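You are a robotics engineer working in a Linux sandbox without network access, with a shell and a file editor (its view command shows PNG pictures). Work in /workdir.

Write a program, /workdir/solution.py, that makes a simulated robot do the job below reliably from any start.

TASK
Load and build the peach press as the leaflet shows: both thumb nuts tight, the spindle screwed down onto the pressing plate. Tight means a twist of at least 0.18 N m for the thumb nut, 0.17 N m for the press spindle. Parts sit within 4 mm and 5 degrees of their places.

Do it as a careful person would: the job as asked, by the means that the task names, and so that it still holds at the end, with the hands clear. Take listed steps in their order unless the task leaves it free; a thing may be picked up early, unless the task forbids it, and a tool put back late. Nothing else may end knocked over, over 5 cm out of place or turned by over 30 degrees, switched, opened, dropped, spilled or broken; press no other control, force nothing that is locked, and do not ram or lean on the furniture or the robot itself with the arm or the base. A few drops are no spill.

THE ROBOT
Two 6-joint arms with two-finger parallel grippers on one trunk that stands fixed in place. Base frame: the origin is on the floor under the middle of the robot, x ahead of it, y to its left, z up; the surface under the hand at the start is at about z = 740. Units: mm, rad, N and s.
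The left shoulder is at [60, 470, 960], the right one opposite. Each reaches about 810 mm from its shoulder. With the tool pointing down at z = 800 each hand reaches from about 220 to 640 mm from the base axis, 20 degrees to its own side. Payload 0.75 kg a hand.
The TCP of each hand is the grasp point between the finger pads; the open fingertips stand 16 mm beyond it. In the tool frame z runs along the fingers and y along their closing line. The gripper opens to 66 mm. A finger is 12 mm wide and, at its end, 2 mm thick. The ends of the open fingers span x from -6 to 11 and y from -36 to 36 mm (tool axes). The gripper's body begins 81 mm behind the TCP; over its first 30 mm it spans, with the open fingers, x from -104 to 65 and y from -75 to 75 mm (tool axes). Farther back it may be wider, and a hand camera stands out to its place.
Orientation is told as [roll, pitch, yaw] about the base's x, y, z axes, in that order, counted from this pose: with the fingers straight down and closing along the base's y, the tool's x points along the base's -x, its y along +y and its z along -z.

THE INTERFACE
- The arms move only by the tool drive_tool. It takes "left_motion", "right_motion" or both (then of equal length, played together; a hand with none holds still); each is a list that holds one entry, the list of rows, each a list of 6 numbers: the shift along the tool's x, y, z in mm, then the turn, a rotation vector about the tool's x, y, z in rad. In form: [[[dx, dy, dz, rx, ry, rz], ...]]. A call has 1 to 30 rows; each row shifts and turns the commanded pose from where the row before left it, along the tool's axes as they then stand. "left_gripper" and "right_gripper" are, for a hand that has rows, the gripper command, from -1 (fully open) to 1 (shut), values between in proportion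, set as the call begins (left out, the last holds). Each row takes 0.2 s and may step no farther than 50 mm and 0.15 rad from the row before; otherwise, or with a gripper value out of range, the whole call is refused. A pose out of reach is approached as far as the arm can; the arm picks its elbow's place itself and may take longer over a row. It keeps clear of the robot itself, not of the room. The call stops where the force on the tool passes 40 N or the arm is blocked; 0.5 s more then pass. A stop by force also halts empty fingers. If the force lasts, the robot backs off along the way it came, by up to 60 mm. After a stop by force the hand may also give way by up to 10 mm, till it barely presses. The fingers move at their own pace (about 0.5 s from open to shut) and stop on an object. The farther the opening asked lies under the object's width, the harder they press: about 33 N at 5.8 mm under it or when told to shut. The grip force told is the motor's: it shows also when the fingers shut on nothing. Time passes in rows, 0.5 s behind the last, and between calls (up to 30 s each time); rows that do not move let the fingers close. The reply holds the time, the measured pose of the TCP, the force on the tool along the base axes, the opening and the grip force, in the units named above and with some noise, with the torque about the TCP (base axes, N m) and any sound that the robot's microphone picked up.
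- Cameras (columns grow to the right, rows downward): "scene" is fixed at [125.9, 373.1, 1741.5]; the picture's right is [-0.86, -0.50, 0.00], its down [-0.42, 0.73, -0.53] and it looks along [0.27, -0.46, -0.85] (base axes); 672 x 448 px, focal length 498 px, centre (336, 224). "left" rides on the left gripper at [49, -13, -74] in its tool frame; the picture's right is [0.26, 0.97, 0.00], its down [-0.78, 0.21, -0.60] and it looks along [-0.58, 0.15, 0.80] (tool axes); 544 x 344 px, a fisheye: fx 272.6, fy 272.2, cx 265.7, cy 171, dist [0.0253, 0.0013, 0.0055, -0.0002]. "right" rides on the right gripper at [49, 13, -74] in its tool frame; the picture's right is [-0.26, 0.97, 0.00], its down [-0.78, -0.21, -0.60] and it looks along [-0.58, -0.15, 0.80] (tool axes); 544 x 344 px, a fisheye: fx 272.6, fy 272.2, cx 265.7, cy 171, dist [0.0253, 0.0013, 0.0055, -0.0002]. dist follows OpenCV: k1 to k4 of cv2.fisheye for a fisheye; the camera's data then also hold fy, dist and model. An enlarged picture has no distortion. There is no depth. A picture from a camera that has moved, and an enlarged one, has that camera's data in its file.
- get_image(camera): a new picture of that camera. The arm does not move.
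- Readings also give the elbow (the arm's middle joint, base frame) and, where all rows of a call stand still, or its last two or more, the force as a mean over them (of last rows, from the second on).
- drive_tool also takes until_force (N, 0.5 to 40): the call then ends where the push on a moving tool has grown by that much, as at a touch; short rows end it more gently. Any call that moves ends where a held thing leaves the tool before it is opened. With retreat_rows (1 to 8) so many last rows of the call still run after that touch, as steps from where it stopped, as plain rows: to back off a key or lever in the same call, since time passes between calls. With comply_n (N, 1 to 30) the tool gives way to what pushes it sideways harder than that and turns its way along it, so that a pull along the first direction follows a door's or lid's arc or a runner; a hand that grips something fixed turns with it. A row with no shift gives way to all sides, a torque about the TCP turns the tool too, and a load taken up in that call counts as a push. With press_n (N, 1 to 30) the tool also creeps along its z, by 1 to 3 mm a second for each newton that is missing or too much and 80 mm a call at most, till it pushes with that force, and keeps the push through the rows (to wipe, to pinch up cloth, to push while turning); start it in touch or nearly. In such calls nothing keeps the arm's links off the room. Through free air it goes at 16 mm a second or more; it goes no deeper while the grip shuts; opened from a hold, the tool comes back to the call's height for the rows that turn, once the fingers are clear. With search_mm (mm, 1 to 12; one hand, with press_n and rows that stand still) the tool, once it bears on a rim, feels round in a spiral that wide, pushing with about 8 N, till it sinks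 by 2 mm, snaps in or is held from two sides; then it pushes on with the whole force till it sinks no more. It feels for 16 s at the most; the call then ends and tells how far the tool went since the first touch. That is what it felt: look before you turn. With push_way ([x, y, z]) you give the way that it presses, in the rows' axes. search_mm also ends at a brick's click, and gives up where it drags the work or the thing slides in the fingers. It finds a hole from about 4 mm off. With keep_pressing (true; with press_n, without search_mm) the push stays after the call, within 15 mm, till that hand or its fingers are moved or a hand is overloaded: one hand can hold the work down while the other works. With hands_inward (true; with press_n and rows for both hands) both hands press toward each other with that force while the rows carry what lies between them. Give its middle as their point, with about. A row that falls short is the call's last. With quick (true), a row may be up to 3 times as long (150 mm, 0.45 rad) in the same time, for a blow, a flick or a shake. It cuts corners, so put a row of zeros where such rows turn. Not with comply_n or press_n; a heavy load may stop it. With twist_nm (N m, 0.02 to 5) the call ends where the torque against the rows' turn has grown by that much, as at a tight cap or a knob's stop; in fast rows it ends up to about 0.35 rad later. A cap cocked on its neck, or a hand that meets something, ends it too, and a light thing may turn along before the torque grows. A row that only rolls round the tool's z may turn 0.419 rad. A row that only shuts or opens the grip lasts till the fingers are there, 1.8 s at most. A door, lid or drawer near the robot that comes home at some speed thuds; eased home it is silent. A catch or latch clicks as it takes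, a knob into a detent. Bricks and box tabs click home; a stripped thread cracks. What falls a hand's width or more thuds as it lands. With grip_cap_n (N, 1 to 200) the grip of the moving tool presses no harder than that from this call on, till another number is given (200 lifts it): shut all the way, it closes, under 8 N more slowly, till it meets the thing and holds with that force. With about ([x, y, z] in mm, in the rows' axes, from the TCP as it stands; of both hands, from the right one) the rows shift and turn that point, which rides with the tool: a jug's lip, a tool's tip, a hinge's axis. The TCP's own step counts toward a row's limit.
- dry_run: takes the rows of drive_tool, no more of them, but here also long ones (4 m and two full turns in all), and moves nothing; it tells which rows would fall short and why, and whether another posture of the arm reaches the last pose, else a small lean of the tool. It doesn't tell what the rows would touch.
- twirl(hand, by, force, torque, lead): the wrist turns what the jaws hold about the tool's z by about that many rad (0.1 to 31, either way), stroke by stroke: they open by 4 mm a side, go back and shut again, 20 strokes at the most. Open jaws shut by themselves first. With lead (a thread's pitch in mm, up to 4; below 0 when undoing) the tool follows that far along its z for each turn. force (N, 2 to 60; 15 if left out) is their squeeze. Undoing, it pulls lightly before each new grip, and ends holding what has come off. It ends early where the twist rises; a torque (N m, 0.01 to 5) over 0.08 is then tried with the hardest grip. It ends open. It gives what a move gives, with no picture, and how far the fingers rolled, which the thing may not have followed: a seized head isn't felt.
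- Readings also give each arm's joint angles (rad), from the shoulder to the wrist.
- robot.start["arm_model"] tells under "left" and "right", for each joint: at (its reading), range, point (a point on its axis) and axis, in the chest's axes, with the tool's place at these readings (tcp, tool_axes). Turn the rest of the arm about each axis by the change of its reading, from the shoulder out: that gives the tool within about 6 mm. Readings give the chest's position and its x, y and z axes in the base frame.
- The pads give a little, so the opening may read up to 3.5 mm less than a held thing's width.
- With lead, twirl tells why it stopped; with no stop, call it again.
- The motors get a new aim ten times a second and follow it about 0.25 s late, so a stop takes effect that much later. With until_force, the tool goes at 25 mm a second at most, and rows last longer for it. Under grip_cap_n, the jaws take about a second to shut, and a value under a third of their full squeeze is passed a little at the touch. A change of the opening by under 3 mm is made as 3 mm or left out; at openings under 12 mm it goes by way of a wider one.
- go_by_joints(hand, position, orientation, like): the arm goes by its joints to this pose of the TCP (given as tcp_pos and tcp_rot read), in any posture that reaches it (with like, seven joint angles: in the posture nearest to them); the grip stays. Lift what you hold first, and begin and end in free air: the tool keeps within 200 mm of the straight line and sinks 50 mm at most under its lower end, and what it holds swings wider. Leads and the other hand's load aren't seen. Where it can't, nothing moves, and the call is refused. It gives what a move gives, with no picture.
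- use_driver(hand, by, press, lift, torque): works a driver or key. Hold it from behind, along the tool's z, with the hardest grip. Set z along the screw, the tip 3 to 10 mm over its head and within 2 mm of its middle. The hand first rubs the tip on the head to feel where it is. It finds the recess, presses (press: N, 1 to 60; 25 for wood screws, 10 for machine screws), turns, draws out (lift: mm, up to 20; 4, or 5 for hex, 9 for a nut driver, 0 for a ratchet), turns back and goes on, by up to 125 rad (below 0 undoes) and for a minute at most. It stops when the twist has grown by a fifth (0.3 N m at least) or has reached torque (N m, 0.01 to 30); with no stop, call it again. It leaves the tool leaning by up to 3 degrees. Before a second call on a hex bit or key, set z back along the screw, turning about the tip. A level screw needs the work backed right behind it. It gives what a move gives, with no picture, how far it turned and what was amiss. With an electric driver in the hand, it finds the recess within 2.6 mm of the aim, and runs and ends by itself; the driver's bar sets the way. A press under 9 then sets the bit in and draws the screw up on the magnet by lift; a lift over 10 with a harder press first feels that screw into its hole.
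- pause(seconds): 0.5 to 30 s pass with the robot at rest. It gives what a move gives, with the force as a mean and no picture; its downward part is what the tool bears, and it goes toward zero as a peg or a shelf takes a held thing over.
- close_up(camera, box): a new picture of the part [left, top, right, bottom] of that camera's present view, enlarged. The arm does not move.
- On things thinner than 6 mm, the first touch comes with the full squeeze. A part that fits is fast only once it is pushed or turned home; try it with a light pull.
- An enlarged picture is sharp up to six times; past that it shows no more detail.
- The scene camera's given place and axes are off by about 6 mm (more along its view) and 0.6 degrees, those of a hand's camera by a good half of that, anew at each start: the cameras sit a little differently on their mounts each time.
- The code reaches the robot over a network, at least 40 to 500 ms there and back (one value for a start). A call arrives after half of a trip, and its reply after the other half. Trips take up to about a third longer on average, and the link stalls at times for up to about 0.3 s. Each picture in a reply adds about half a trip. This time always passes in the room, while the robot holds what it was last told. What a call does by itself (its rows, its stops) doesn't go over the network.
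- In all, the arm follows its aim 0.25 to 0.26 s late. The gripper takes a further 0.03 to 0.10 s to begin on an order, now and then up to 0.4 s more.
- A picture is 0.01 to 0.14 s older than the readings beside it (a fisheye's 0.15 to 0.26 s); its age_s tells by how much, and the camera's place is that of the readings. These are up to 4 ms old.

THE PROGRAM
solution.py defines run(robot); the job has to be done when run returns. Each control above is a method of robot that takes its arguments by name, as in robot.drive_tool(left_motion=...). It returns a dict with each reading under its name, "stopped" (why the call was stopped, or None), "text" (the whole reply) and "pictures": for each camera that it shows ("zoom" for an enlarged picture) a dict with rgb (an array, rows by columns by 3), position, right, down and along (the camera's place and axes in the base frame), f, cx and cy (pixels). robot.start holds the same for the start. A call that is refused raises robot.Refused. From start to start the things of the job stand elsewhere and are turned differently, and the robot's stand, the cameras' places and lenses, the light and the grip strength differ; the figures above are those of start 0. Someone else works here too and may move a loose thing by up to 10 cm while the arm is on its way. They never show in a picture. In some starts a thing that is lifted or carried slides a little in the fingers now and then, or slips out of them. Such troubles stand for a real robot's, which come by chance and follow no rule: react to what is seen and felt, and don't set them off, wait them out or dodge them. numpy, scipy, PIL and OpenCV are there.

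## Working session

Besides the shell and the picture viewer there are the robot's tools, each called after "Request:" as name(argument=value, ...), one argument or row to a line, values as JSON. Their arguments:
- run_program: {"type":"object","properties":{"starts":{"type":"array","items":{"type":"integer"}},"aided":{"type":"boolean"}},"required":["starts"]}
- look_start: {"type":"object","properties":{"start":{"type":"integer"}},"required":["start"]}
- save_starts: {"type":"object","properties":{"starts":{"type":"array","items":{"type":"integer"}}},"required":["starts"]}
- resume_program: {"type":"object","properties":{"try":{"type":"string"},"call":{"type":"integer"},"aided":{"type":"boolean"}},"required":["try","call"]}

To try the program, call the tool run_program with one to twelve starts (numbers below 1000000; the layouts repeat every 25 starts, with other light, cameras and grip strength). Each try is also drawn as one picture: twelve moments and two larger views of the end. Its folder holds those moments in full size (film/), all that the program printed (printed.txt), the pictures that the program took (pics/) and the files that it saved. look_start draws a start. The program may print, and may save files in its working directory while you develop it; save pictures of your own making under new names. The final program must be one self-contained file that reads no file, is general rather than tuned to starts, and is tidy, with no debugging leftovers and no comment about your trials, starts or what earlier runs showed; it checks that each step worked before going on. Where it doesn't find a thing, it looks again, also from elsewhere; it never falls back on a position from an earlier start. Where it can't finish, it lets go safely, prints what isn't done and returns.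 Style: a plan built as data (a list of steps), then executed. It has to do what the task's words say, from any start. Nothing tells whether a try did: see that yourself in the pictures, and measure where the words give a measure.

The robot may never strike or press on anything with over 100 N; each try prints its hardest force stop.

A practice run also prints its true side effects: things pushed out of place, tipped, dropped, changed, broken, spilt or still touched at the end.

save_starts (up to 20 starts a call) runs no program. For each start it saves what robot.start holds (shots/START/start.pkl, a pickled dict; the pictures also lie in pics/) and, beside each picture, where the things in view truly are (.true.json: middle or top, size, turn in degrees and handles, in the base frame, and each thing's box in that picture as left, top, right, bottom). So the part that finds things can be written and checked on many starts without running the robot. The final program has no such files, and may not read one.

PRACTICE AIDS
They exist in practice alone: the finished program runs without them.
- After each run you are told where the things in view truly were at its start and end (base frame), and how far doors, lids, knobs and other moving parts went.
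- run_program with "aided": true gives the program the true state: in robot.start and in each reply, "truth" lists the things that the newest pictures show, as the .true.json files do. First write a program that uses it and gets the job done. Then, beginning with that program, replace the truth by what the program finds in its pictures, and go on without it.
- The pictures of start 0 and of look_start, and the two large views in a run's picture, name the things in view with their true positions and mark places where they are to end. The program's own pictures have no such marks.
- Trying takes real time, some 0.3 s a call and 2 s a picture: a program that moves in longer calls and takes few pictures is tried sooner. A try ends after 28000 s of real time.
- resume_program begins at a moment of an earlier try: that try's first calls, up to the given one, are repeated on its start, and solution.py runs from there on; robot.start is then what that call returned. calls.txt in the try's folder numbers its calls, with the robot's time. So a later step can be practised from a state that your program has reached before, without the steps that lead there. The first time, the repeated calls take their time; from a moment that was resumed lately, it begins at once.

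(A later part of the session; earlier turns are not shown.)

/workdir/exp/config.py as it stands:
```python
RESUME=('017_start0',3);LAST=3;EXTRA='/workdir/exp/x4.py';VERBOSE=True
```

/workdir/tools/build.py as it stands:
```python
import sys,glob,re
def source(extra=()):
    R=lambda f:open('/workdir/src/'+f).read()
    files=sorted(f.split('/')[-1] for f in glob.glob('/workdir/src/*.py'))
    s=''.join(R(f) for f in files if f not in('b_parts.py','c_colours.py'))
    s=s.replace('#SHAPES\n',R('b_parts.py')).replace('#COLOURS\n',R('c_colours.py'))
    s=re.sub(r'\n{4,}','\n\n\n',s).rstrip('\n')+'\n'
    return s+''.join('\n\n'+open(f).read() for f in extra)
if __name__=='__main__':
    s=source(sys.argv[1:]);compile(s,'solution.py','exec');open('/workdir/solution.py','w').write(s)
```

```bash
cd /workdir && cat src/f_finding.py src/g_grips.py
```

```text
# ---------------------------------------------------------------- finding things

SURVEYS = [[(380, 430, -8), (520, 400, 15), (480, 150, 20), (380, 150, -8)],
           [(340, 280, -14), (450, 520, 8), (580, 470, 28), (540, 260, 28), (420, 100, 12)]]
SIGHTING_NOISE = np.array([0.4, 0.4, 0.4, 0.1 * DEG, 0.1 * DEG, 0.1 * DEG])


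def doubt(shape, across, wobble=None):
    """The spread for a fit of a lying thing whose place is known to about `across` mm."""
    wobble = shape.wobble if wobble is None else wobble
    turned = across / shape.radius if shape.symmetry or wobble > 0.02 else 0
    return [across, across, 0.7 + 40 * wobble, wobble, wobble, min(turned, 0.2)]


def extent(thing, margin):
    """Points around a thing, for a picture to hold."""
    points = carry(thing.pose, thing.shape.creases[::3, 0])
    return points + margin * unit(points - thing.middle)


class Scout:
    """Finds the things in the arms' pictures, and calibrates the arms on the press base."""

    def __init__(self, arms, room, base):
        self.arms, self.room, self.base = arms, room, base
        self.sightings = []

    def survey(self, stations):
        views = []
        for arm in self.arms:
            for x, y, tilt in stations:
                tool = shift(x, y * np.sign(arm.shoulder[1]), 1090) @ pointing(0, tilt * DEG)
                self.room.travel(arm, arm.solve(tool))
                views.append(arm.look())
            self.room.park(arm)
            if arm.table_colour is None:
                arm.table_colour = table_colour(views[-len(stations):])
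        return views

    def clashes(self, thing, pose):
        points = carry(pose, thing.shape.creases[:, 0])
        middle = carry(pose, thing.shape.middle[None])[0]
        return any((other.distance(points) < -3.5).mean() > 0.06
                   or max(thing.shape.radius, other.shape.radius) < 70 and length(middle - other.middle) < 22
                   for other in self.room.others(thing))

    def find(self, thing, views, low=(130, -820), high=(1020, 680), calibrated=True):
        """Looks for a thing all over a patch of the table; gives it a pose if it is there."""
        shape, others = thing.shape, self.room.others(thing)
        found = [(score, view, pose) for view in views for score, pose in likely_poses(view, shape, low, high, 3)]
        found = [entry for entry in sorted(found, key=lambda entry: -entry[0]) if not self.clashes(thing, entry[2])]
        best, best_merit = None, 0.42
        for _, view, pose in found[:8]:
            spread = doubt(shape, 2 + shape.radius / 18) if calibrated else [12, 12, 12, 0.05, 0.05, 0.08]
            first = fit(view, shape, pose, spread, others)
            if first.merit < 0.35 or self.clashes(thing, first.pose):
                continue
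            merits = [first.merit]
            if calibrated:
                witnesses = [other for other in views if other is not view and other.shows(first.pose, shape)]
                checks = [fit(other, shape, first.pose, doubt(shape, 2.5), others) for other in witnesses[:3]]
                merits += [check.merit for check in checks if check.share > 0.6]
            merit = (sum(merits) + 0.4) / (len(merits) + 1)
            if merit > best_merit:
                best, best_merit = first.pose, merit
            if best_merit > 0.66:
                break
        thing.pose = best
        return best is not None

    def find_table_edges(self, views):
        """Takes the table to begin where most of a line across the pictures shows wood."""
        def first_wooden(lines):
            wood = shown = 0
            for view in views:
                seen = carry(invert(view.pose), lines)
                free = view.sample(view.free, view.project(seen)) & (seen[..., 2] > 30)
                wood, shown = wood + (free * view.sample(view.paint('wood'), view.project(seen))).sum(1), shown + free.sum(1)
            return lines[np.argmax(np.minimum.accumulate((wood > 0.35 * shown)[::-1])[::-1] & (shown > 0)), 0]

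        across, along = np.arange(0, 250, 4.0), np.linspace(0, 1, 80)
        self.room.front = first_wooden(shift(100 + across[:, None], 1000 * along - 500, TABLE)[..., :3, 3])[0]
        self.room.right = first_wooden(shift(300 + 500 * along, across[:, None] - 830, TABLE)[..., :3, 3])[1]

    def calibration_postures(self, arm, count):
        """Postures, as unlike each other as can be, from which the camera sees the base."""
        azimuth, tilt, spin, far = grid(np.arange(-180, 180, 20) * DEG, np.arange(0, 66, 13) * DEG,
                                        np.arange(-180, 180, 45) * DEG, [230, 300, 380, 460, 560])
        tools = pointing(azimuth, tilt, spin)
        target = self.base.pose[:3, 3] + [0, 0, 40]
        tools[:, :3, 3] = target - (far[:, None] * (tools[:, :3, :3] @ [-0.16, 0, 0.99])
                                    + tools[:, :3, :3] @ arm.mount[:3, 3])
        joints = arm.solve(tools)
        good = (joint_margin(joints) > 0.05) & (joints[:, 4] > 0.4) & (tools[:, 2, 3] > 1030)
        good[good] = self.room.clearance(arm, joints[good]) > 22
        joints, far = joints[good], far[good]
        chosen = [far.argmin()]
        while len(chosen) < count:
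            apart = length((joints[:, None] - joints[chosen]) * [1, 2, 1.5, 0.7, 1, 0.5]).min(1)
            chosen.append((apart / far ** 1.5).argmax())
        return sorted(joints[chosen], key=lambda posture: posture[5])

    def calibrate(self, arm):
        """Looks at the base from many sides to learn where the arm and its camera truly are."""
        good = 0
        for count in (8, 12):
            for joints in self.calibration_postures(arm, count):
                if not self.room.travel(arm, joints, must=False):
                    continue
                far = length(arm.tool()[:3, 3] - self.base.middle) + 80
                view = arm.look(extent(self.base, 15 + far * (0.04 if good > 1 else 0.12)))
                seen = fit(view, self.base.shape, self.base.pose, [0.05 * far] * 3 + [0.05] * 3)
                if seen.merit > 0.5:
                    self.sightings.append((arm, view.joints, invert(view.pose) @ seen.pose))
                    self.solve_errors()
                    good += 1
            if good >= 6:
                arm.mount_doubt = 1.2
                return self.room.park(arm)
        raise Trouble(f'the {arm.side} camera did not see the press base clearly')

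    def solve_errors(self):
        start = shift(*self.base.pose[:2, 3], TABLE) @ turn('z', heading(self.base.pose[:3, 0]))

        def misses(values):
            self.base.pose = start @ shift(*values[:2]) @ turn('z', values[2] / 100)
            parts = [values[3:]]
            for arm, errors in zip(self.arms, values[3:].reshape(2, -1)):
                arm.correct(errors)
                own = [sighting[1:] for sighting in self.sightings if sighting[0] is arm]
                if own:
                    joints, seen = map(np.array, zip(*own))
                    miss = step_of(invert(self.base.pose) @ arm.tool(joints) @ arm.mount @ seen)
                    parts.append((miss / SIGHTING_NOISE).ravel())
            return np.concatenate(parts)

        first = np.concatenate([np.zeros(3)] + [arm.errors for arm in self.arms])
        misses(least_squares(misses, first, loss='soft_l1', f_scale=2, max_nfev=40).x)

    def look_down_on(self, arm, point, tilt):
        """A wide picture of the table around a point, or None if the arm can't take it."""
        toward = heading(point - arm.shoulder)
        tools = pointing(toward + np.array([0, 0.5, -0.5])[:, None], tilt + np.arange(0, 50, 8) * DEG).reshape(-1, 4, 4)
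        tools[:, :3, 3] = point - 260 * tools[:, :3, 2]
        joints = arm.solve(tools)
        good = (joint_margin(joints) > 0.05) & (self.room.clearance(arm, joints) > 25)
        if good.any() and self.room.travel(arm, joints[good.argmax()], must=False):
            return arm.look(point + around(150, 0))
        return None

    def search(self, thing, lost=True):
        """Looks for a thing that is not where it was: around that place first, then all over the table."""
        if lost:
            print(f'{thing.name}: looking for it again')
        point = np.r_[thing.middle[:2], TABLE]
        last_pose = thing.pose
        arms = sorted(self.arms, key=lambda arm: length(arm.shoulder - point))
        self.room.floor += 70
        try:
            for arm in self.arms:
                if arm is not arms[0]:
                    self.room.park(arm)
            for tilt in (0, 25 * DEG):
                thing.pose = last_pose
                view = self.look_down_on(arms[0], point, tilt)
                if view and self.find(thing, [view], point[:2] - 170, point[:2] + 170):
                    return
            thing.pose = last_pose
            self.room.park(arms[0])
            if not any(self.find(thing, self.survey(stations)) for stations in SURVEYS):
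                raise Trouble(f'the {thing.name} is nowhere to be seen')
        finally:
            self.room.floor -= 70

# ---------------------------------------------------------------- grips

STAND_OFF = 48.0


def pinch(point, lowest, tilt, flip, roll=0.0):
    """A tool pose with the pads at a point, closing along y, and the fingertips down to z = lowest."""
    beyond = (point[2] - lowest - 5.5 * abs(np.sin(tilt))) / (np.cos(tilt) * np.cos(roll))
    return (shift(*point) @ turn('x', roll) @ pointing(0, tilt, flip)
            @ shift(-2 * min(abs(tilt) / 0.2, 1), 0, min(beyond, 16) - 16))


class Grips:
    """The ways to hold a shape, as (tool pose in the shape's frame, cost), and how to work the fingers."""

    def __init__(self, ways, width, opening, release, squeeze=200.0, drop=0.8):
        self.tools, self.costs = map(np.array, zip(*ways))
        self.width, self.opening, self.release, self.squeeze, self.drop = width, opening, release, squeeze, drop


def pinches(point, lowest, tilts=(0, 12, 24, 34, 44), roll=0.0, cost=0.0):
    return [(pinch(point, lowest, tilt * DEG, flip, roll * DEG), cost + (tilt / 45) ** 2)
            for tilt in tilts for flip in (0, np.pi)]


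EITHER_WAY = (0, 16, -16, 32, -32)
GRIPS = {
    PAN: Grips(pinches((0, 51.3, 19), 11, (*EITHER_WAY, 42, -42), roll=-20), width=2, opening=26, release=15),
    DRAIN: Grips(pinches((0, 0, 4), -2) + pinches((0, 0, 5), 1.2, (0, 12, 24), cost=3), 56, OPEN, 64, drop=3),
    RING: Grips(pinches((0, 0, 9), 2.5), width=52, opening=64, release=62, squeeze=3.5),
    DIVIDER: Grips(pinches((0, 0, 2.5), -3.5) + pinches((0, 0, 3), 1, (0, 12), cost=3), 56, OPEN, OPEN),
    SLEEVE: Grips(pinches((0, 31, 60), 51, EITHER_WAY), width=3, opening=20, release=13),
    PRESSER: Grips(pinches((0, 0, 28), 20), width=22, opening=40, release=32),
    BAR: Grips([way for x in (0, 25, -25, 50, -50) for roll in (0, 14, -14)
                for way in pinches((x, 0, 9), 6 if roll else 3, (0, 15, 30, 42), roll, (x / 25) ** 2 + 2 * abs(roll) / 14)],
               width=30, opening=44, release=42),
    NUT: Grips(pinches((0, 0, 11), 3), width=30, opening=46, release=40),
    SPINDLE: Grips([(shift(z=69.5) @ pointing(0, tilt * DEG, flip) @ shift(-2 * (tilt > 0), 0, -4), abs(tilt) / 100)
                    for tilt in (0, 30, 45, 60, 75, 90, 105, 120) for flip in (0, np.pi)], 48, 62, 58),
}


def likenesses(shape):
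    """The turns after which a shape looks the same."""
    return turn('z', np.arange(0, 2 * np.pi - 1e-6, shape.symmetry or 15 * DEG))


def strain(joints):
    """The cost of a posture: near a joint's end, the stretched elbow or the straight wrist the arm is less exact."""
    margin = joint_margin(joints)
    cost = (3 * np.maximum(0.25 - margin, 0) + 2 * np.maximum(0.85 - joints[..., 2], 0)
            + 3 * np.maximum(0.65 - joints[..., 4], 0) + 0.08 * np.abs(joints[..., 3]) + 0.04 * np.abs(joints[..., 5]))
    return np.where(margin > 0, cost, np.inf)


def work_postures(arm, tools, rise):
    """The postures met at a thing: gripping it, drawing the fingers away, and holding it `rise` mm higher."""
    return arm.solve(np.stack([tools @ shift(z=-back) for back in (0, 8, 22, STAND_OFF)] + [shift(z=rise) @ tools], -3))


def reach_costs(arm, tools, rise):
    joints = work_postures(arm, tools, rise)
    smooth = np.abs(joints - joints[..., :1, :]).max((-1, -2)) < 0.7
    return np.where(smooth, strain(joints).max(-1), np.inf)


def work_costs(room, arm, left_out, tools, opening, rise):
    """The cost of working at each of the tool poses; infinite where the arm can't, or would touch something."""
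    costs = reach_costs(arm, tools, rise)
    possible = np.isfinite(costs)
    if possible.any():
        gaps = room.clearance(arm, work_postures(arm, tools[possible], rise), opening, left_out)
        tight = np.minimum(gaps[:, 0] + 1, gaps[:, 1:].min(1))
        costs[possible] += np.where(tight > 1, 3 / (1 + np.maximum(gaps[:, 1:].min(1), 0)) + 6 / (6 + gaps[:, 3].clip(0)), np.inf)
    return costs
```

```bash
cd /workdir && cat src/h_builder.py
```

```text
# ---------------------------------------------------------------- handling the parts

HOVER = 22.0


@dataclass
class Seat:
    """Where a part belongs on the press base."""
    thing: Thing
    z: float
    x: float = 0.0
    centred_on: tuple = ()
    entry: float = 0.0      # how far above the seat the part can first touch something


def on_table(pose):
    return shift(*pose[:2, 3], TABLE) @ turn('z', heading(pose[:3, 0]))


def aligned(goal, pose, shape):
    """The goal, turned about its z as near to a pose as the shape's symmetry allows."""
    relative = invert(goal) @ pose
    angle = np.arctan2(relative[1, 0] - relative[0, 1], relative[0, 0] + relative[1, 1])
    return goal @ turn('z', angle - wrap(angle, shape.symmetry) if shape.symmetry else angle)


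class Hands:
    """Picks things up and puts them down."""

    def __init__(self, arms, room, scout):
        self.arms, self.room, self.scout = arms, room, scout

    def use(self, arm):
        for other in self.arms:
            if other is not arm:
                self.room.park(other)

    def costs(self, thing, pose, opening, rise):
        """The cost of working at a thing in a pose, by arm, turn of the thing and grip."""
        tools = pose @ likenesses(thing.shape)[:, None] @ GRIPS[thing.shape].tools
        return np.array([work_costs(self.room, arm, [thing], tools, opening, rise) for arm in self.arms])

    def pick_costs(self, thing):
        grips = GRIPS[thing.shape]
        return self.costs(thing, thing.pose, grips.opening, 25) + grips.costs

    def put_costs(self, thing, goal, entry):
        return self.costs(thing, goal, GRIPS[thing.shape].release, entry + HOVER).min(1)

    def recheck(self, arm, thing):
        """Looks at a thing from where the arm is and corrects its pose; tells whether it is still there."""
        view, shape = arm.look(extent(thing, 16)), thing.shape
        fits = []
        for spread in (doubt(shape, 3), doubt(shape, 9, max(shape.wobble, 0.1))):
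            fits.append(fit(view, shape, thing.pose, spread, self.room.others(thing)))
            if fits[0].merit > 0.62:
                break
        best = max(fits, key=lambda found: found.merit + 0.08 * (found is fits[0]))
        if best.merit > 0.42:
            thing.pose = best.pose
        return best.merit > 0.42

    def free_spots(self, thing, keep_clear):
        """Poses in which a thing could lie on the table well clear of all else, the nearest first."""
        shape = thing.shape
        rest = min(shape.rests, key=lambda pose: pose[2, 3])
        headings = np.arange(0, shape.symmetry or 2 * np.pi * (lean(rest) > 0.1) + 0.1, 30 * DEG)
        x, y, yaw = grid(np.arange(self.room.front + 30, 680, 35), np.arange(self.room.right + 80, 560, 35), headings)
        poses = shift(x, y, TABLE) @ turn('z', yaw) @ rest
        points = carry(poses, shape.creases[::len(shape.creases) // 30, 0])
        gaps = np.minimum(points[..., 0] - self.room.front, points[..., 1] - self.room.right - 40).min(1)
        for other in self.room.others(thing) + list(keep_clear):
            near = length(poses[:, :3, 3] - other.middle) < other.shape.radius + 2 * shape.radius + 40
            gaps[near] = np.minimum(gaps[near], other.distance(points[near]).min(1))
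        poses = poses[gaps > 28]
        return poses[np.argsort(length(poses[:, :3, 3] - thing.middle))]

    def best_spot(self, thing, later_costs, keep_clear):
        """The free spot to which a thing can be taken, and from which it can be taken on, at the least cost."""
        grips, first_costs = GRIPS[thing.shape], self.pick_costs(thing).min(1)
        spots = self.free_spots(thing, keep_clear)
        spots = spots[::len(spots) // 250 + 1]

        def total(put, take):
            return (first_costs + put).min((-1, -2)) + (later_costs + take + grips.costs).min((-1, -2))

        rough = np.full((len(spots), *first_costs.shape), np.inf)
        for side, arm in enumerate(self.arms):
            ways = np.isfinite(first_costs[side]) | (later_costs[side] + grips.costs < 2)
            if ways.any():
                tools = spots[:, None, None] @ likenesses(thing.shape)[::1 if thing.shape.symmetry else 2, None] @ grips.tools[ways]
                rough[:, side, ways] = reach_costs(arm, tools, 25).min(1)
        detours = length(spots[:, :3, 3] - thing.middle) / 250
        choices = []
        for index in np.argsort(total(rough, rough) + detours)[:10]:
            put = self.put_costs(thing, shift(z=grips.drop) @ spots[index], 0)
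            take = self.costs(thing, spots[index], grips.opening, 25).min(1)
            choices.append((total(put, take) + detours[index], spots[index], put))
        return min(choices, key=lambda choice: choice[0], default=(np.inf, None, None))

    def set_aside(self, thing, later_costs=None, keep_clear=()):
        """Moves a thing to a free spot on the table; tells whether it got there."""
        grips = GRIPS[thing.shape]
        if later_costs is None:
            later_costs = np.zeros((len(self.arms), len(grips.tools)))
        cost, spot, put_costs = self.best_spot(thing, later_costs, keep_clear)
        if not np.isfinite(cost):
            return self.uncover(thing, keep_clear)
        arm = self.pick(thing, put_costs)
        if arm is None:
            return False
        goal = self.hover(arm, spot, 0)
        thing.pose = arm.tool() @ arm.in_hand
        self.measure_load(arm, arm.look(extent(thing, 10)))
        self.lower(arm, aligned(goal, thing.pose, thing.shape), 0, exact=False)
        self.let_go(arm, grips.release)
        if not self.recheck(arm, thing):
            self.scout.search(thing)
        return True

    def uncover(self, thing, keep_clear):
        """Sets aside the neighbour that keeps the fingers from a thing."""
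        neighbours = [other for other in self.room.others(thing) if other.shape in GRIPS]
        for other in sorted(neighbours, key=lambda other: other.distance(thing.middle))[:3]:
            pose, other.pose = other.pose, None
            freed = np.isfinite(self.pick_costs(thing)).any()
            other.pose = pose
            if freed and np.isfinite(self.pick_costs(other)).any() and not np.isfinite(self.pick_costs(thing)).any():
                self.set_aside(other, keep_clear=[*keep_clear, Thing('', Shape([Round((70, 0), (70, 30))]), on_table(thing.pose))])
                return False
        raise Trouble(f'the {thing.name} is out of reach')

    def pick(self, thing, later_costs):
        """Takes hold of a thing with the arm and grip that suit what comes later; gives the arm, or None."""
        grips = GRIPS[thing.shape]
        costs = self.pick_costs(thing) + later_costs[:, None]
        side, turned, way = np.unravel_index(costs.argmin(), costs.shape)
        arm, grip = self.arms[side], likenesses(thing.shape)[turned] @ grips.tools[way]
        self.use(arm)
        self.room.travel(arm, arm.solve(thing.pose @ grip @ shift(z=-STAND_OFF)))
        arm.grip(OPEN)
        expected = thing.pose
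        if not self.recheck(arm, thing):
            self.scout.search(thing)
            return None
        tool = thing.pose @ grip
        change = step_of(invert(expected @ grip) @ tool)
        if (length(change[:3]) > 10 or length(change[3:]) > 0.12
                or not np.isfinite(work_costs(self.room, arm, [thing], tool[None], grips.opening, 25)[0])):
            return None
        arm.grip(grips.opening)
        arm.straight(tool @ shift(z=-22), 10)
        arm.settle(tool @ shift(z=-20), across=0.8, upright=2.5, spin=2 * DEG, tries=5)
        arm.settle(tool @ shift(z=-9), across=1.0, upright=2.0, spin=2 * DEG, tries=4)
        arm.settle(tool, across=0.7, upright=0.7, spin=2 * DEG, tries=6)
        if length(arm.tool()[:3, 3] - tool[:3, 3]) < 2.5:
            arm.grip(0, grips.squeeze)
            if -5 < arm.opening - grips.width < 4:
                arm.held, arm.in_hand = thing, invert(arm.tool()) @ thing.pose
                arm.straight(shift(z=25) @ arm.tool(), 8)
                return arm
        print(f'{thing.name}: no hold, trying again')
        self.let_go(arm, grips.opening)
        return None

    def let_go(self, arm, opening):
        if arm.held:
            arm.drop()
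        arm.grip(opening)
        arm.straight(arm.tool() @ shift(z=-STAND_OFF), 8)
        arm.grip(OPEN)

    def hover(self, arm, goal, entry):
        """Brings what the arm holds over a goal, turned as suits the arm."""
        thing = arm.held
        goals = goal @ likenesses(thing.shape)
        tools = shift(z=GRIPS[thing.shape].drop) @ goals @ invert(arm.in_hand)
        costs = work_costs(self.room, arm, [thing], tools, GRIPS[thing.shape].release, entry + HOVER)
        if not np.isfinite(costs).any():
            costs = reach_costs(arm, tools, entry + HOVER)
        goal = goals[costs.argmin()]
        self.room.travel(arm, arm.solve(shift(z=entry + HOVER) @ goal @ invert(arm.in_hand)))
        return goal

    def measure_load(self, arm, view):
        """Finds how the held thing lies in the fingers."""
        thing = arm.held
        if arm.opening < GRIPS[thing.shape].width - 8:
            raise Slipped(f'the {arm.drop().name} is gone from the fingers')
        for spread in ([1.5] * 3 + [0.035] * 3, [5] * 3 + [0.15] * 3):
            seen = fit(view, thing.shape, view.tool @ arm.in_hand, spread)
            if seen.merit > 0.5:
                arm.in_hand = invert(view.tool) @ seen.pose
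                break
        else:
            raise Slipped(f'the {arm.drop().name} is not to be seen in the fingers')
        thing.pose = view.tool @ arm.in_hand

    def lower(self, arm, goal, entry, exact=True):
        """Lowers the held thing to where it can be let go; gives by how much it stays above that."""
        drop, slack = GRIPS[arm.held.shape].drop, 1 if exact else 4
        spin = 0.35 * DEG if arm.held.shape.symmetry and exact else 5 * DEG
        first = max(entry + 2.5, drop + 4)
        arm.straight(shift(z=first + 5) @ goal @ invert(arm.in_hand), 8)
        arm.settle(shift(z=first) @ goal, arm.in_hand, across=0.35 * slack, spin=spin, tries=14)
        for height in np.linspace(first, drop, int((first - drop) / 6) + 2)[1:]:
            arm.settle(shift(z=height) @ goal, arm.in_hand, 0.6 * slack, 0.6 if height == drop else 1.5, 1.5 * spin, tries=3)
            reached = (invert(goal) @ arm.tool() @ arm.in_hand)[2, 3]
            if reached > height + 3:
                break
        return reached - drop


class Press:
    """The press as it grows: each seated part becomes a piece of the base's shape."""

    def __init__(self, base, room):
        self.base, self.room, self.seated = base, room, {}

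    def goal(self, seat):
        middle = np.mean([self.seated[thing][:2, 3] for thing in seat.centred_on] or [[seat.x, 0]], 0)
        return self.base.pose @ shift(*middle, seat.z)

    def measure(self, view, others):
        """Corrects the press's pose from a view; tells whether the view shows it."""
        for spread in ([2, 2, 1.2, 0.006, 0.006, 0.015], [9, 9, 2, 0.01, 0.01, 0.08]):
            seen = fit(view, self.base.shape, on_table(self.base.pose), spread, others)
            if seen.edges > 0.45:
                self.base.pose = seen.pose
                return True
        return False

    def add(self, thing):
        self.seated[thing] = invert(self.base.pose) @ thing.pose
        self.room.things.remove(thing)
        self.base.shape = Shape(self.base.shape.solids + [Placed(thing.shape, self.seated[thing])],
                                paints=BASE.paints, symmetry=BASE.symmetry)


# ---------------------------------------------------------------- bringing the base within reach

PULL_HEIGHT = 50.0
TRAILS = np.array([170.0, 250.0, 400.0])    # a pulled base swings round behind its post like a trailer this long


def pulled(pose, post, targets, trail, stages=9):
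    """The poses that the base goes through while a post is pulled straight to each target."""
    start = carry(pose, np.array([[post, 0, 0]]))[0, :2]
    ways = (targets - start)[:, None] * np.linspace(0, 1, stages)[:, None]
    yaw = heading(pose[:3, 0])
    aside = wrap(yaw + np.pi * (post < 0) - heading(ways[:, -1:]))
    yaws = yaw - aside + 2 * np.arctan(np.tan(aside / 2) * np.exp(-length(ways) / trail))
    return shift(*np.moveaxis(start + ways, -1, 0), TABLE) @ turn('z', yaws) @ shift(-post)


class Hauler:
    """Pulls the base by a post to where the arms can work on it."""

    def __init__(self, hands, base):
        self.hands, self.room, self.arms, self.base = hands, hands.room, hands.arms, base

    def awkwardness(self, poses):
        """How badly the base would stand: the nuts and spindle need an upright hand, the parts an arm on their side."""
        shoulders = np.array([arm.shoulder[:2] for arm in self.arms])
        screws = carry(poses, spots((*POSTS, 0), [0], 0))[..., None, :2]
        far = length(screws - shoulders)
        cost = (np.maximum(far.min(-1) - 515, 0) / 32) ** 2 + 30 * np.maximum(far.min(-1) - 560, 0).clip(0, 100) ** 0.5
        cost = cost.sum(-1)
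        for thing in self.room.others():
            if thing.shape in GRIPS:
                fetch, screwed = length(thing.middle[:2] - shoulders), thing.shape is NUT
                put = far[..., :2, :].max(-2) + 110 if screwed else far[..., 2, :]
                direct = (np.maximum(np.maximum(put, fetch * (fetch > 690)) - 610, 0) / 110) ** 2 + 9 * (put > 675) + 9 * (fetch > 720)
                cost = cost + np.minimum(direct.min(-1), 2.5)
        corners = carry(poses, spots((-100, 100), (-65, 65), 0))
        return cost + np.maximum(self.room.front + 12 - corners[..., 0].min(-1), 0)

    def in_the_way(self, thing, poses):
        """Whether the base would come too close to a thing on each of these ways."""
        points = carry(thing.pose, thing.shape.creases[::len(thing.shape.creases) // 40, 0])

        def gap(frames):
            local = np.abs(carry(invert(frames), points[points[:, 2] < TABLE + 160]))
            return corner_distance(local[..., 0] - 100, local[..., 1] - 65).min(-1)

        needed = np.minimum(gap(self.base.pose) - 2 + 25 * np.linspace(0, 1, poses.shape[-3]), 14)
        return (gap(poses) < needed).any((0, -1))

    def pulls(self):
        """All pulls as (cost, post, target, things in the way), the cheapest first."""
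        targets = np.array(grid(np.arange(180, 640, 18.0), np.arange(-380, 380, 18.0))).T
        options = []
        for post in POSTS:
            poses = np.array([pulled(self.base.pose, post, targets, trail) for trail in TRAILS])
            ends = self.awkwardness(poses[:, :, -1])
            costs = (ends.max(0) + ends[1]) / 2 + length(poses[1, :, -1, :3, 3] - self.base.pose[:3, 3]) / 200
            costs += np.abs(wrap(heading(poses[0, :, -1, :3, 0]) - heading(poses[2, :, -1, :3, 0]))) * 2
            chosen = np.flatnonzero(costs < self.awkwardness(self.base.pose))
            hit = {thing: self.in_the_way(thing, poses[:, chosen]) for thing in self.room.others(self.base)}
            for number, index in enumerate(chosen):
                things = [thing for thing in hit if hit[thing][number]]
                if all(thing.shape in GRIPS for thing in things):
                    options.append((costs[index] + 1.5 * len(things), post, targets[index], things))
        return sorted(options, key=lambda option: option[0])

    def grip_for(self, post, target, left_out):
        """The arm and the tool pose that can hold the post all along the pull, or None."""
        start, stages = self.base.pose, pulled(self.base.pose, post, target[None], TRAILS[1], 4)[0]
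        places = carry(stages, np.array([[post, 0, PULL_HEIGHT]]))[:, 0]
        turns = pointing(*grid(np.arange(0, 360, 15) * DEG, np.array([42, 52, 62]) * DEG, [0, np.pi])) @ shift(-2, 0, -2)
        costs = np.zeros((len(self.arms), len(turns)))
        for self.base.pose, place in zip(stages, places):
            for side, arm in enumerate(self.arms):
                open_ways = np.isfinite(costs[side])
                costs[side, open_ways] += work_costs(self.room, arm, left_out, shift(*place) @ turns[open_ways], 44, 0)
        self.base.pose = start
        side, way = np.unravel_index(costs.argmin(), costs.shape)
        return (self.arms[side], turns[way]) if np.isfinite(costs.min()) else None

    def next_pull(self):
        """The best pull that an arm can make, or None if the base stands well enough."""
        now = self.awkwardness(self.base.pose)
        for cost, post, target, things in self.pulls()[:150:3]:
            grip = cost < now - 1.5 and self.grip_for(post, target, things)
            if grip:
                return post, target, things, *grip
        return None

    def pull(self, post, target, arm, wrist):
        def holding():
            return shift(*carry(self.base.pose, np.array([[post, 0, PULL_HEIGHT]]))[0]) @ wrist

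        self.hands.use(arm)
        self.room.travel(arm, arm.solve(holding() @ shift(z=-STAND_OFF)))
        expected = holding()
        if not self.find_base(arm, 3) or length(holding()[:3, 3] - expected[:3, 3]) > 8:
            return
        arm.grip(44)
        arm.straight(holding() @ shift(z=-15), 10)
        arm.settle(holding(), across=1.5, upright=2.5, spin=3 * DEG, tries=5)
        arm.grip(0)
        if 11 < arm.opening < 19:
            start, sag = arm.tool(), arm.sag.copy()
            way = np.r_[target - start[:2, 3], 0]
            arm.straight(shift(*way + 10 * unit(way)) @ start, 9)
            arm.sag = sag
            arm.relax()
            reached = carry(self.base.pose, np.array([[post, 0, 0]]))[0, :2] + (arm.tool() - start)[:2, 3]
            self.base.pose = pulled(self.base.pose, post, reached[None], TRAILS[1])[0, -1]
        self.hands.let_go(arm, 44)
        self.hands.scout.search(self.base, lost=False)

    def find_base(self, arm, across):
        seen = fit(arm.look(extent(self.base, 10)), self.base.shape, self.base.pose, doubt(self.base.shape, across))
        if seen.edges > 0.5:
            self.base.pose = on_table(seen.pose)
        else:
            self.hands.scout.search(self.base)
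        return seen.edges > 0.5


# ---------------------------------------------------------------- threads

ROLLS = np.linspace(-2.8, 2.8, 41)


@dataclass
class Thread:
    pitch: float
    grasp: float    # the height of the grasp point over the foot of the turned thing
    home: float     # the height of that foot over the table when it has run down
    twist: float    # the torque that counts as tight


class Screwing:
    """Turns a nut or the spindle down its thread, stroke by stroke, with the hand upright over it."""

    def __init__(self, hands, press, thing, thread):
        self.hands, self.room, self.press, self.thing, self.thread = hands, hands.room, press, thing, thread
        self.opening = min(GRIPS[thing.shape].width + 14, OPEN)
        _, self.arm, self.first, self.last = min((self.stroke_of(arm) for arm in hands.arms), key=lambda way: way[0])

    def posture(self, arm, roll, above=0.0):
        joints = arm.solve(shift(*self.thing.pose[:3, 3] + [0, 0, self.thread.grasp + above]) @ DOWN)
        return np.where(np.arange(6) == 5, np.asarray(roll)[..., None], joints)

    def stroke_of(self, arm):
        """The longest stroke that an arm has room for: its cost, the arm, and the rolls at its ends."""
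        postures = self.posture(arm, ROLLS)
        free = self.room.clearance(arm, postures, self.opening, [self.thing, self.press.base]) > 10
        runs = np.split(np.arange(len(ROLLS)), np.flatnonzero(np.diff(free)) + 1)
        run = max(runs, key=lambda run: free[run].sum())
        cost = reach_costs(arm, arm.tool(self.posture(arm, 0.0)), 0) + (20 / len(run) if free[run[0]] else np.inf)
        return cost, arm, ROLLS[run[0]], ROLLS[run[-1]]

    def left_to_go(self):
        return (invert(self.press.base.pose) @ self.thing.pose)[2, 3] - self.thread.home

    def measure(self, across):
        """Corrects the pose of the turned thing from a picture; tells whether the picture shows it."""
        view = self.arm.look(extent(self.thing, 10 + 3 * across))
        level = shift(*self.thing.pose[:3, 3])
        seen = fit(view, self.thing.shape, level, [across, across, 2.5, 0.02, 0.02, 0], [self.press.base])
        if seen.merit > 0.4:
            self.thing.pose = seen.pose
        return seen.merit > 0.4

    def centre(self, roll, above=0.0):
        self.arm.settle(self.arm.tool(self.posture(self.arm, roll, above)), across=0.9, upright=1.2, spin=0.2, tries=5)

    def stroke(self):
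        """Runs the thing down with a light grip; tells whether it met its seat."""
        arm, start = self.arm, self.arm.joints[5]
        arm.grip(0, 8)
        if arm.opening < GRIPS[self.thing.shape].width - 8:
            arm.grip(OPEN)
            raise Slipped(f'the {self.thing.name} is not between the fingers')
        arm.straight(shift(z=-1) @ arm.tool())
        feed = self.thread.pitch * (self.last - start) / (2 * np.pi)
        seated = not arm.roll(self.last - start, feed, 0.4 if self.left_to_go() > 1.5 * feed + 1 else 0.14, twist_nm=0.12)
        arm.grip(self.opening)
        self.thing.pose = shift(z=-self.thread.pitch * (arm.joints[5] - start) / (2 * np.pi)) @ self.thing.pose
        if not arm.aim_known:
            arm.take_aim()
        arm.roll(self.first - arm.aim[5])
        return seated

    def tighten(self):
        """Turns on in small steps with the hardest grip; gives the torque that the thing withstood."""
        arm = self.arm
        arm.roll(0.1)
        friction = np.mean([arm.twist() for _ in range(4) if arm.roll(0.01)])
        arm.grip(0)
        twists = [0.0]
        while len(twists) < 25 and np.mean(twists[-2:]) < self.thread.twist + 0.1 and arm.roll(0.015):
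            twists.append(arm.twist() - friction)
        arm.grip(self.opening)
        return np.convolve(twists, [0.5, 0.5]).max()

    def run(self):
        """Gives the torque that was reached."""
        arm, twist, unseen = self.arm, 0.0, 0
        self.hands.use(arm)
        self.room.travel(arm, self.posture(arm, self.first, STAND_OFF - 15))
        arm.grip(OPEN)
        if not self.measure(3):
            raise Slipped(f'the {self.thing.name} is not on its thread')
        self.centre(self.first, 20)
        arm.straight(arm.tool(self.posture(arm, self.first, 2)), 8)
        for _ in range(int(24 * 5.6 / (self.last - self.first))):
            self.centre(self.first)
            seated = self.stroke()
            unseen = 0 if self.measure(1) else unseen + 1
            if seated:
                self.centre(self.first)
                twist = self.tighten()
            if twist > self.thread.twist + 0.05 or unseen > 2:
                break
        self.hands.let_go(arm, self.opening)
        return twist
```

```bash
cd /workdir && cat src/i_job.py; cat exp/harness.py; cat tools/go.sh; cat tools/dev.py
```

```text
# ---------------------------------------------------------------- the job

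class Job:
    def __init__(self, robot):
        self.arms, self.room = [Arm(robot, side) for side in SHOULDERS], Room()
        self.room.things = [Thing(name, shape) for name, shape in THINGS]
        self.named = {thing.name: thing for thing in self.room.things}
        self.base = self.named['press base']
        self.scout, self.press = Scout(self.arms, self.room, self.base), Press(self.base, self.room)
        self.hands = Hands(self.arms, self.room, self.scout)

    def look_around(self):
        """Calibrates the arms on the press base and finds everything on the table."""
        for arm in self.arms:
            self.room.park(arm)
        views, stations = [], list(SURVEYS)
        while not self.scout.find(self.base, views, calibrated=False):
            if not stations:
                raise Trouble('the press base is nowhere to be seen')
            views += self.scout.survey(stations.pop(0))
        for arm in self.arms:
            self.scout.calibrate(arm)
        while [thing for thing in self.room.things if thing.pose is None and not self.scout.find(thing, views)]:
            if not stations:
                raise Trouble('not found: ' + ', '.join(thing.name for thing in self.room.things if thing.pose is None))
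            views += self.scout.survey(stations.pop(0))
        self.scout.find_table_edges(views)
        self.room.floor = TABLE

    def place_base(self):
        """Pulls the base to where the arms can work on it, after clearing its way."""
        hauler = Hauler(self.hands, self.base)
        for _ in range(10):
            pull = hauler.next_pull()
            if pull is None:
                return
            post, target, things, arm, wrist = pull
            if things:
                way = pulled(self.base.pose, post, target[None], TRAILS[1])[0]
                self.careful(things[0], self.hands.set_aside, things[0], keep_clear=[Thing('', BASE, pose) for pose in way])
            else:
                hauler.pull(post, target, arm, wrist)

    def careful(self, thing, action, *details, **options):
        """Carries out an action with a thing; if the thing slips, finds it again and gives False."""
        try:
            return action(*details, **options)
        except Slipped as slip:
            print(slip)
            for arm in self.arms:
                arm.grip(OPEN)
            self.scout.search(thing)
            return False

    def bring_over(self, arm, seat):
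        """Holds the part over its seat and measures both; gives the goal."""
        thing = arm.held
        goal = self.hands.hover(arm, self.press.goal(seat), seat.entry)
        for _ in range(3):
            thing.pose = arm.tool() @ arm.in_hand
            view = arm.look(np.vstack([extent(thing, 8), carry(goal, around(75, 0))]))
            self.hands.measure_load(arm, view)
            if not self.press.measure(view, [thing]):
                raise Trouble('the press is not where it was')
            goal = aligned(self.press.goal(seat), thing.pose, thing.shape)
            above = shift(z=seat.entry + HOVER) @ goal
            error = step_of(invert(above) @ thing.pose)
            if length(error[:2]) < 5 and length(error[3:]) < 4 * DEG:
                break
            arm.straight(above @ invert(arm.in_hand), 8)
        return goal

    def is_seated(self, arm, seat):
        thing = seat.thing
        view = arm.look(np.vstack([extent(thing, 8), carry(self.press.goal(seat), around(70, 0))]))
        self.press.measure(view, [thing])
        goal = aligned(self.press.goal(seat), thing.pose, thing.shape)
        seen = fit(view, thing.shape, goal, [2, 2, 1.5, 0.025, 0.025, 0.02], [self.base])
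        error = step_of(invert(goal) @ seen.pose)
        thing.pose = seen.pose
        return seen.merit > 0.45 and length(error[:2]) < 2.8 and abs(error[2]) < 2 and length(error[3:]) < 3 * DEG

    def try_seat(self, seat):
        thing, grips = seat.thing, GRIPS[seat.thing.shape]
        put_costs = self.hands.put_costs(thing, shift(z=grips.drop) @ self.press.goal(seat), seat.entry)
        if not np.isfinite(put_costs).any():
            raise Trouble(f'the place of the {thing.name} is out of reach')
        if not np.isfinite(self.hands.pick_costs(thing).min(1) + put_costs).any():
            self.hands.set_aside(thing, put_costs)
            return False
        arm = self.hands.pick(thing, put_costs)
        if arm is None:
            return False
        for aside in np.vstack([np.zeros((2, 3)), around(1.2, 0, 4)]):
            goal = self.bring_over(arm, seat)
            if self.hands.lower(arm, shift(*aside) @ goal, seat.entry) < 2:
                break
            print(f'{thing.name}: it does not go down, trying again')
            arm.straight(shift(z=seat.entry + HOVER) @ goal @ invert(arm.in_hand), 8)
        else:
            raise Trouble(f'the {thing.name} does not go into its place')
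        self.hands.let_go(arm, grips.release)
        if self.is_seated(arm, seat):
            return True
        raise Trouble('not seated')

    def fit_part(self, name, z, x=0.0, centred_on=(), entry=0.0, thread=None):
        thing = self.named[name]
        seat = Seat(thing, z, x, [self.named[other] for other in centred_on], entry)
        if not any(self.careful(thing, self.try_seat, seat) for _ in range(8)):
            raise Trouble(f'the {name} could not be put in its place')
        if thread:
            screwing = Screwing(self.hands, self.press, thing, thread)
            twist = screwing.run()
            print(f'{name}: {twist:.2f} N m, {screwing.left_to_go():.1f} mm over its seat')
        self.press.add(thing)


THINGS = [('press base', BASE), ('leaflet', LEAFLET), ('cross bar', BAR), ('first peach ring', RING),
          ('second peach ring', RING), ('press spindle', SPINDLE), ('juice pan', PAN), ('drain plate', DRAIN),
          ('divider plate', DIVIDER), ('pressing plate', PRESSER), ('plate board', BOARD), ('fruit dish', DISH),
          ('first thumb nut', NUT), ('second thumb nut', NUT), ('press sleeve', SLEEVE), ('spindle rest', REST)]

PAN_FLOOR, BAR_TOP = RECESS_FLOOR + 5, POST_TOP + 16
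NUT_THREAD = Thread(pitch=1.25, grasp=20, home=BAR_TOP, twist=0.18)
SPINDLE_THREAD = Thread(pitch=3.0, grasp=73, home=PAN_FLOOR + 82, twist=0.17)
PLAN = [
    ('look over the table', Job.look_around, {}),
    ('bring the base within reach', Job.place_base, {}),
    ('juice pan into the base', Job.fit_part, dict(name='juice pan', z=RECESS_FLOOR, entry=5)),
    ('drain plate onto the pin', Job.fit_part,
     dict(name='drain plate', z=PAN_FLOOR, centred_on=['juice pan'], entry=7)),
    ('first peach ring', Job.fit_part, dict(name='first peach ring', z=PAN_FLOOR + 8, centred_on=['drain plate'])),
    ('divider plate', Job.fit_part, dict(name='divider plate', z=PAN_FLOOR + 24, centred_on=['drain plate'])),
    ('second peach ring', Job.fit_part, dict(name='second peach ring', z=PAN_FLOOR + 29, centred_on=['drain plate'])),
    ('sleeve over the stack', Job.fit_part,
     dict(name='press sleeve', z=PAN_FLOOR, centred_on=['drain plate', 'divider plate'], entry=45)),
    ('pressing plate into the sleeve', Job.fit_part,
     dict(name='pressing plate', z=PAN_FLOOR + 45, centred_on=['press sleeve'], entry=21)),
    ('cross bar onto the studs', Job.fit_part, dict(name='cross bar', z=POST_TOP, entry=STUD_TOP - POST_TOP)),
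    ('first thumb nut, tight', Job.fit_part,
     dict(name='first thumb nut', z=STUD_TOP - 4.5, x=POST_X, entry=4.5, thread=NUT_THREAD)),
    ('second thumb nut, tight', Job.fit_part,
     dict(name='second thumb nut', z=STUD_TOP - 4.5, x=-POST_X, entry=4.5, thread=NUT_THREAD)),
    ('spindle down onto the pressing plate, tight', Job.fit_part,
     dict(name='press spindle', z=BAR_TOP - 16, centred_on=['cross bar'], entry=16, thread=SPINDLE_THREAD)),
]


def run(robot):
    job = Job(robot)
    for number, (title, action, details) in enumerate(PLAN):
        try:
            action(job, **details)
        except (Trouble, robot.Refused) as trouble:
            print(f'Stopped: {trouble}. Not done: ' + '; '.join(step[0] for step in PLAN[number:]))
            break
# ---- development harness
import pickle,os,time,traceback,sys
np.set_printoptions(precision=1,suppress=True,linewidth=200)
exec(open('/workdir/exp/config.py').read())
class Spy:
    def __init__(s,r,n0=0): s.r=r;s.n=n0;s.start=r.start;s.Refused=r.Refused;s.truth=[];s.t=0;s.last=None
    def __getattr__(s,k):
        f=getattr(s.r,k)
        def g(**a):
            s.n+=1;r=f(**a);s.t=r.get('t',s.t);s.last=r
            if k=='close_up':
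                t=r.get('truth');s.truth=(t['things'] if isinstance(t,dict) else t) or []
            if r.get('stopped') or any('out of reach' in x for x in r) or k in('twirl',) or 'sound' in r['text'].lower() or 'heard' in r['text'].lower():
                log('!!',k,[l for l in r['text'].split('\n') if not l.startswith(('left_','right_','chest','t:','left joints','right joints'))])
            return r
        return g
SPY=None;T0=time.time();JOB=None;FITS=[]
def log(*a): print(f'[{SPY.n} {SPY.t:.0f}s {time.time()-T0:.0f}]',*a,flush=True)
def shape_name(sh): return next((k for k,v in globals().items() if v is sh and k.isupper()),'PRESS')
_fit=fit
def fit(view,shape,guess,spread,others=()):
    r=_fit(view,shape,guess,spread,others);who=sys._getframe(1).f_code.co_name
    if who in('find','<listcomp>','calibrate'):return r
    n=shape_name(shape);d=step_of(invert(guess)@r.pose);m=carry(r.pose,shape.middle[None])[0]
    tr=min(SPY.truth,key=lambda t:length(np.array(t['centre'])-m),default=None)
    log(f'  {who} {n} e{r.edges:.2f} p{r.paint:.2f} s{r.share:.2f} moved',d[:3],d[3:]/DEG,('truth '+str(m-tr['centre'])) if tr and length(m-tr['centre'])<30 else '')
    if not hasattr(view,'im'):view.im=view.rgb.copy();view.n=SPY.n
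    k=Sketch(view,shape,r.pose,others)
    for u,w in k.pixels(r.pose,k.edges[:,0]):
        if abs(u)<2000 and abs(w)<2000:cv2.circle(view.im,(int(u*16),int(w*16)),14,(0,255,255) if n in('PRESS','BASE') else (255,0,255),-1,cv2.LINE_AA,4)
    cv2.imwrite(f'ov{view.n:04d}.jpg',view.im[...,::-1])
    FITS.append(dict(n=SPY.n,who=who,name=n,guess=guess,spread=spread,pose=r.pose,cam=view.pose,tool=view.tool,side=view.arm.side,opening=view.opening,f=view.focal,c=view.centre,mount=view.arm.mount,colour=view.arm.table_colour,png=cv2.imencode('.png',view.rgb)[1],others=[(shape_name(o.shape),o.pose) for o in others],seated={t.name:p for t,p in JOB.press.seated.items()}))
    return r
_settle=Arm.settle
def settle(self,goal,riding=np.eye(4),*a,**k):
    n=SPY.n;ok=_settle(self,goal,riding,*a,**k);now=self.tool()@riding
    if VERBOSE:log('    settle',ok,SPY.n-n,now[:3,3]-goal[:3,3],step_of(now@invert(goal))[3:]/DEG,'F',self.force)
    return ok
Arm.settle=settle
_survey=Scout.survey;VIEWS=[]
def survey(self,st):
    v=_survey(self,st);VIEWS.extend(dict(side=x.arm.side,joints=x.joints,f=x.focal,c=x.centre,png=cv2.imencode('.png',x.rgb)[1]) for x in v);return v
Scout.survey=survey
_grip=Arm.grip
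def grip(self,opening,*a,**k):
    _grip(self,opening,*a,**k)
    if opening==0:log('  grip',self.side,self.opening,SPY.last[self.side+'_grasp_force'],'tilt',round((np.pi-lean(self.tool()))/DEG),'q',np.round(self.joints,2).tolist())
Arm.grip=grip
_look=Arm.look
def look(self,*a):
    n=SPY.n;v=_look(self,*a)
    if SPY.n-n>2:log('  look repeated',SPY.n-n,v.tool[:3,3]-self.tool()[:3,3])
    return v
Arm.look=look
_tighten=Screwing.tighten
def tighten(self):
    n=SPY.n;t=_tighten(self);log('  tighten',round(t,2),SPY.n-n,'left',round(self.left_to_go(),1));return t
Screwing.tighten=tighten
def state(job,i):
    return dict(i=i,n=SPY.n,arms=[{k:v for k,v in a.__dict__.items() if k not in('robot','held')}|{'held':a.held and a.held.name} for a in job.arms],poses={k:t.pose for k,t in job.named.items()},seated={t.name:p for t,p in job.press.seated.items()},room=(job.room.front,job.room.right,job.room.floor))
def restore(robot,S):
    st=dict(robot.r.start);st['pictures']={a['side']:a['lens'] for a in S['arms']}
    for a in S['arms']:
        for k,v in(('_tcp_pos',[400,0,1000]),('_tcp_rot',[0,0,0]),('_opening',66),('_ft_force',[0]*3),('_ft_torque',[0]*3)):st.setdefault(a['side']+k,v)
    robot.start=st;job=Job(robot)
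    for a,d in zip(job.arms,S['arms']):a.__dict__.update(d);a.held=d['held'] and job.named[d['held']]
    for k,p in S['poses'].items():job.named[k].pose=p
    for k,p in S['seated'].items():job.named[k].pose=job.base.pose@p;job.press.add(job.named[k])
    job.room.front,job.room.right,job.room.floor=S['room'];return job
def run(robot):
    global SPY,JOB
    SPY=Spy(robot);first=0
    if RESUME:
        S=pickle.load(open(f'/workdir/runs/{RESUME[0]}/state{RESUME[1]}.pkl','rb'));SPY.n=S['n'];job=restore(SPY,S);first=S['i']
    else:job=Job(SPY)
    JOB=job
    try:
        for i,(title,action,details) in list(enumerate(PLAN))[first:LAST]:
            log('==',i,title);action(job,**details);pickle.dump(state(job,i+1),open(f'state{i+1}.pkl','wb'))
            if i==0:
                pickle.dump(VIEWS,open('survey.pkl','wb'));log('found','; '.join(f'{k} {t.middle.round().astype(int).tolist()}' for k,t in job.named.items()),job.room.front,job.room.right)
        log('== end')
        if EXTRA:exec(open(EXTRA).read(),dict(globals(),job=job,robot=SPY))
    except Exception:log(traceback.format_exc()[-900:])
    pickle.dump(FITS,open('fits.pkl','wb'));pickle.dump(VIEWS,open('survey.pkl','wb'))
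#!/bin/bash
# go.sh [run i [last [extra [verbose]]]]
cd /workdir
if [ -n "$1" ] && [ "$1" != - ]; then R="('$1',$2)"; python -c "import pickle;print('resume call',pickle.load(open('runs/$1/state$2.pkl','rb'))['n'])"; else R=None; fi
X=None; [ -n "$4" ] && [ "$4" != - ] && X="'/workdir/$4'"
echo "RESUME=$R;LAST=${3:-None};EXTRA=$X;VERBOSE=${5:-True}" > exp/config.py
python tools/build.py exp/harness.py && python -c "import solution"
import sys,glob,pickle,time,types
sys.path.insert(0,'/workdir/tools')
from build import source
from mont import mont
open('/workdir/tmp/lib.py','w').write(source());sys.path.insert(0,'/workdir/tmp')
from lib import *
np.set_printoptions(precision=2,suppress=True,linewidth=200)
DATA={int(f.split('start')[1].split('/')[0]):f for f in sorted(glob.glob('/workdir/runs/01[34]*/data.pkl'))}
def load(s,cal=True):
    D=pickle.load(open(DATA[s],'rb'));st=dict(D['start']);st['pictures']=D['lens'];rb=types.SimpleNamespace(start=st)
    arms={k:Arm(rb,k) for k in SHOULDERS};V=[]
    for sh in D['shots'][1:]:
        p=dict(sh['pic']);p['rgb']=cv2.imdecode(p['png'],1);a=arms[sh['side']];a.opening=sh['opening'];a.joints=arm_joints(a.given_root,camera_pose(p)@invert(a.given_mount));v=View(p,a);v.tag=sh['tag'];v.info=sh;V.append(v)
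    for a in arms.values():
        a.table_colour=table_colour([v for v in V if v.arm is a and v.tag=='survey'])
    if cal:
        C=pickle.load(open(f'/workdir/tmp/cal{s}.pkl','rb'))
        for k,a in arms.items():a.correct(C[k]);a.mount_doubt=1.
        D['base']=C['base']
    return D,arms,V
def truth(D,name): return [t for t in D['truth'] if t['name']==name]
def tpose(t): return shift(*t['centre'][:2],TABLE)@turn('z',t['yaw']*DEG)
def draw(v,shape,pose,s=1,others=(),im=None,col=(255,0,255)):
    if im is None: im=cv2.resize(v.rgb,None,fx=s,fy=s,interpolation=cv2.INTER_CUBIC)
    k=Sketch(v,shape,pose,others)
    for u,w in k.pixels(pose,k.edges[:,0]):
        if abs(u)<2000 and abs(w)<2000: cv2.circle(im,(int(((u+.5)*s-.5)*16),int(((w+.5)*s-.5)*16)),18,col,-1,cv2.LINE_AA,4)
    return im
NAMES={'press base':BASE,'juice pan':PAN,'drain plate':DRAIN,'peach ring':RING,'divider plate':DIVIDER,'press sleeve':SLEEVE,'pressing plate':PRESSER,'cross bar':BAR,'thumb nut':NUT,'press spindle':SPINDLE,'fruit dish':DISH,'plate board':BOARD,'spindle rest':REST,'leaflet':LEAFLET}
def job_at(run,i):
    S=pickle.load(open(f'/workdir/runs/{run}/state{i}.pkl','rb'));st={'pictures':{a['side']:a['lens'] for a in S['arms']}}
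    for a in S['arms']:
        for k,v in(('_tcp_pos',[400,0,1000]),('_tcp_rot',[0,0,0]),('_opening',66),('_ft_force',[0]*3),('_ft_torque',[0]*3)):st[a['side']+k]=v
    job=Job(types.SimpleNamespace(start=st))
    for a,d in zip(job.arms,S['arms']):a.__dict__.update(d);a.held=d['held'] and job.named[d['held']]
    for k,p in S['poses'].items():job.named[k].pose=p
    for k,p in S['seated'].items():job.named[k].pose=job.base.pose@p;job.press.add(job.named[k])
    job.room.front,job.room.right,job.room.floor=S['room'];return job
```

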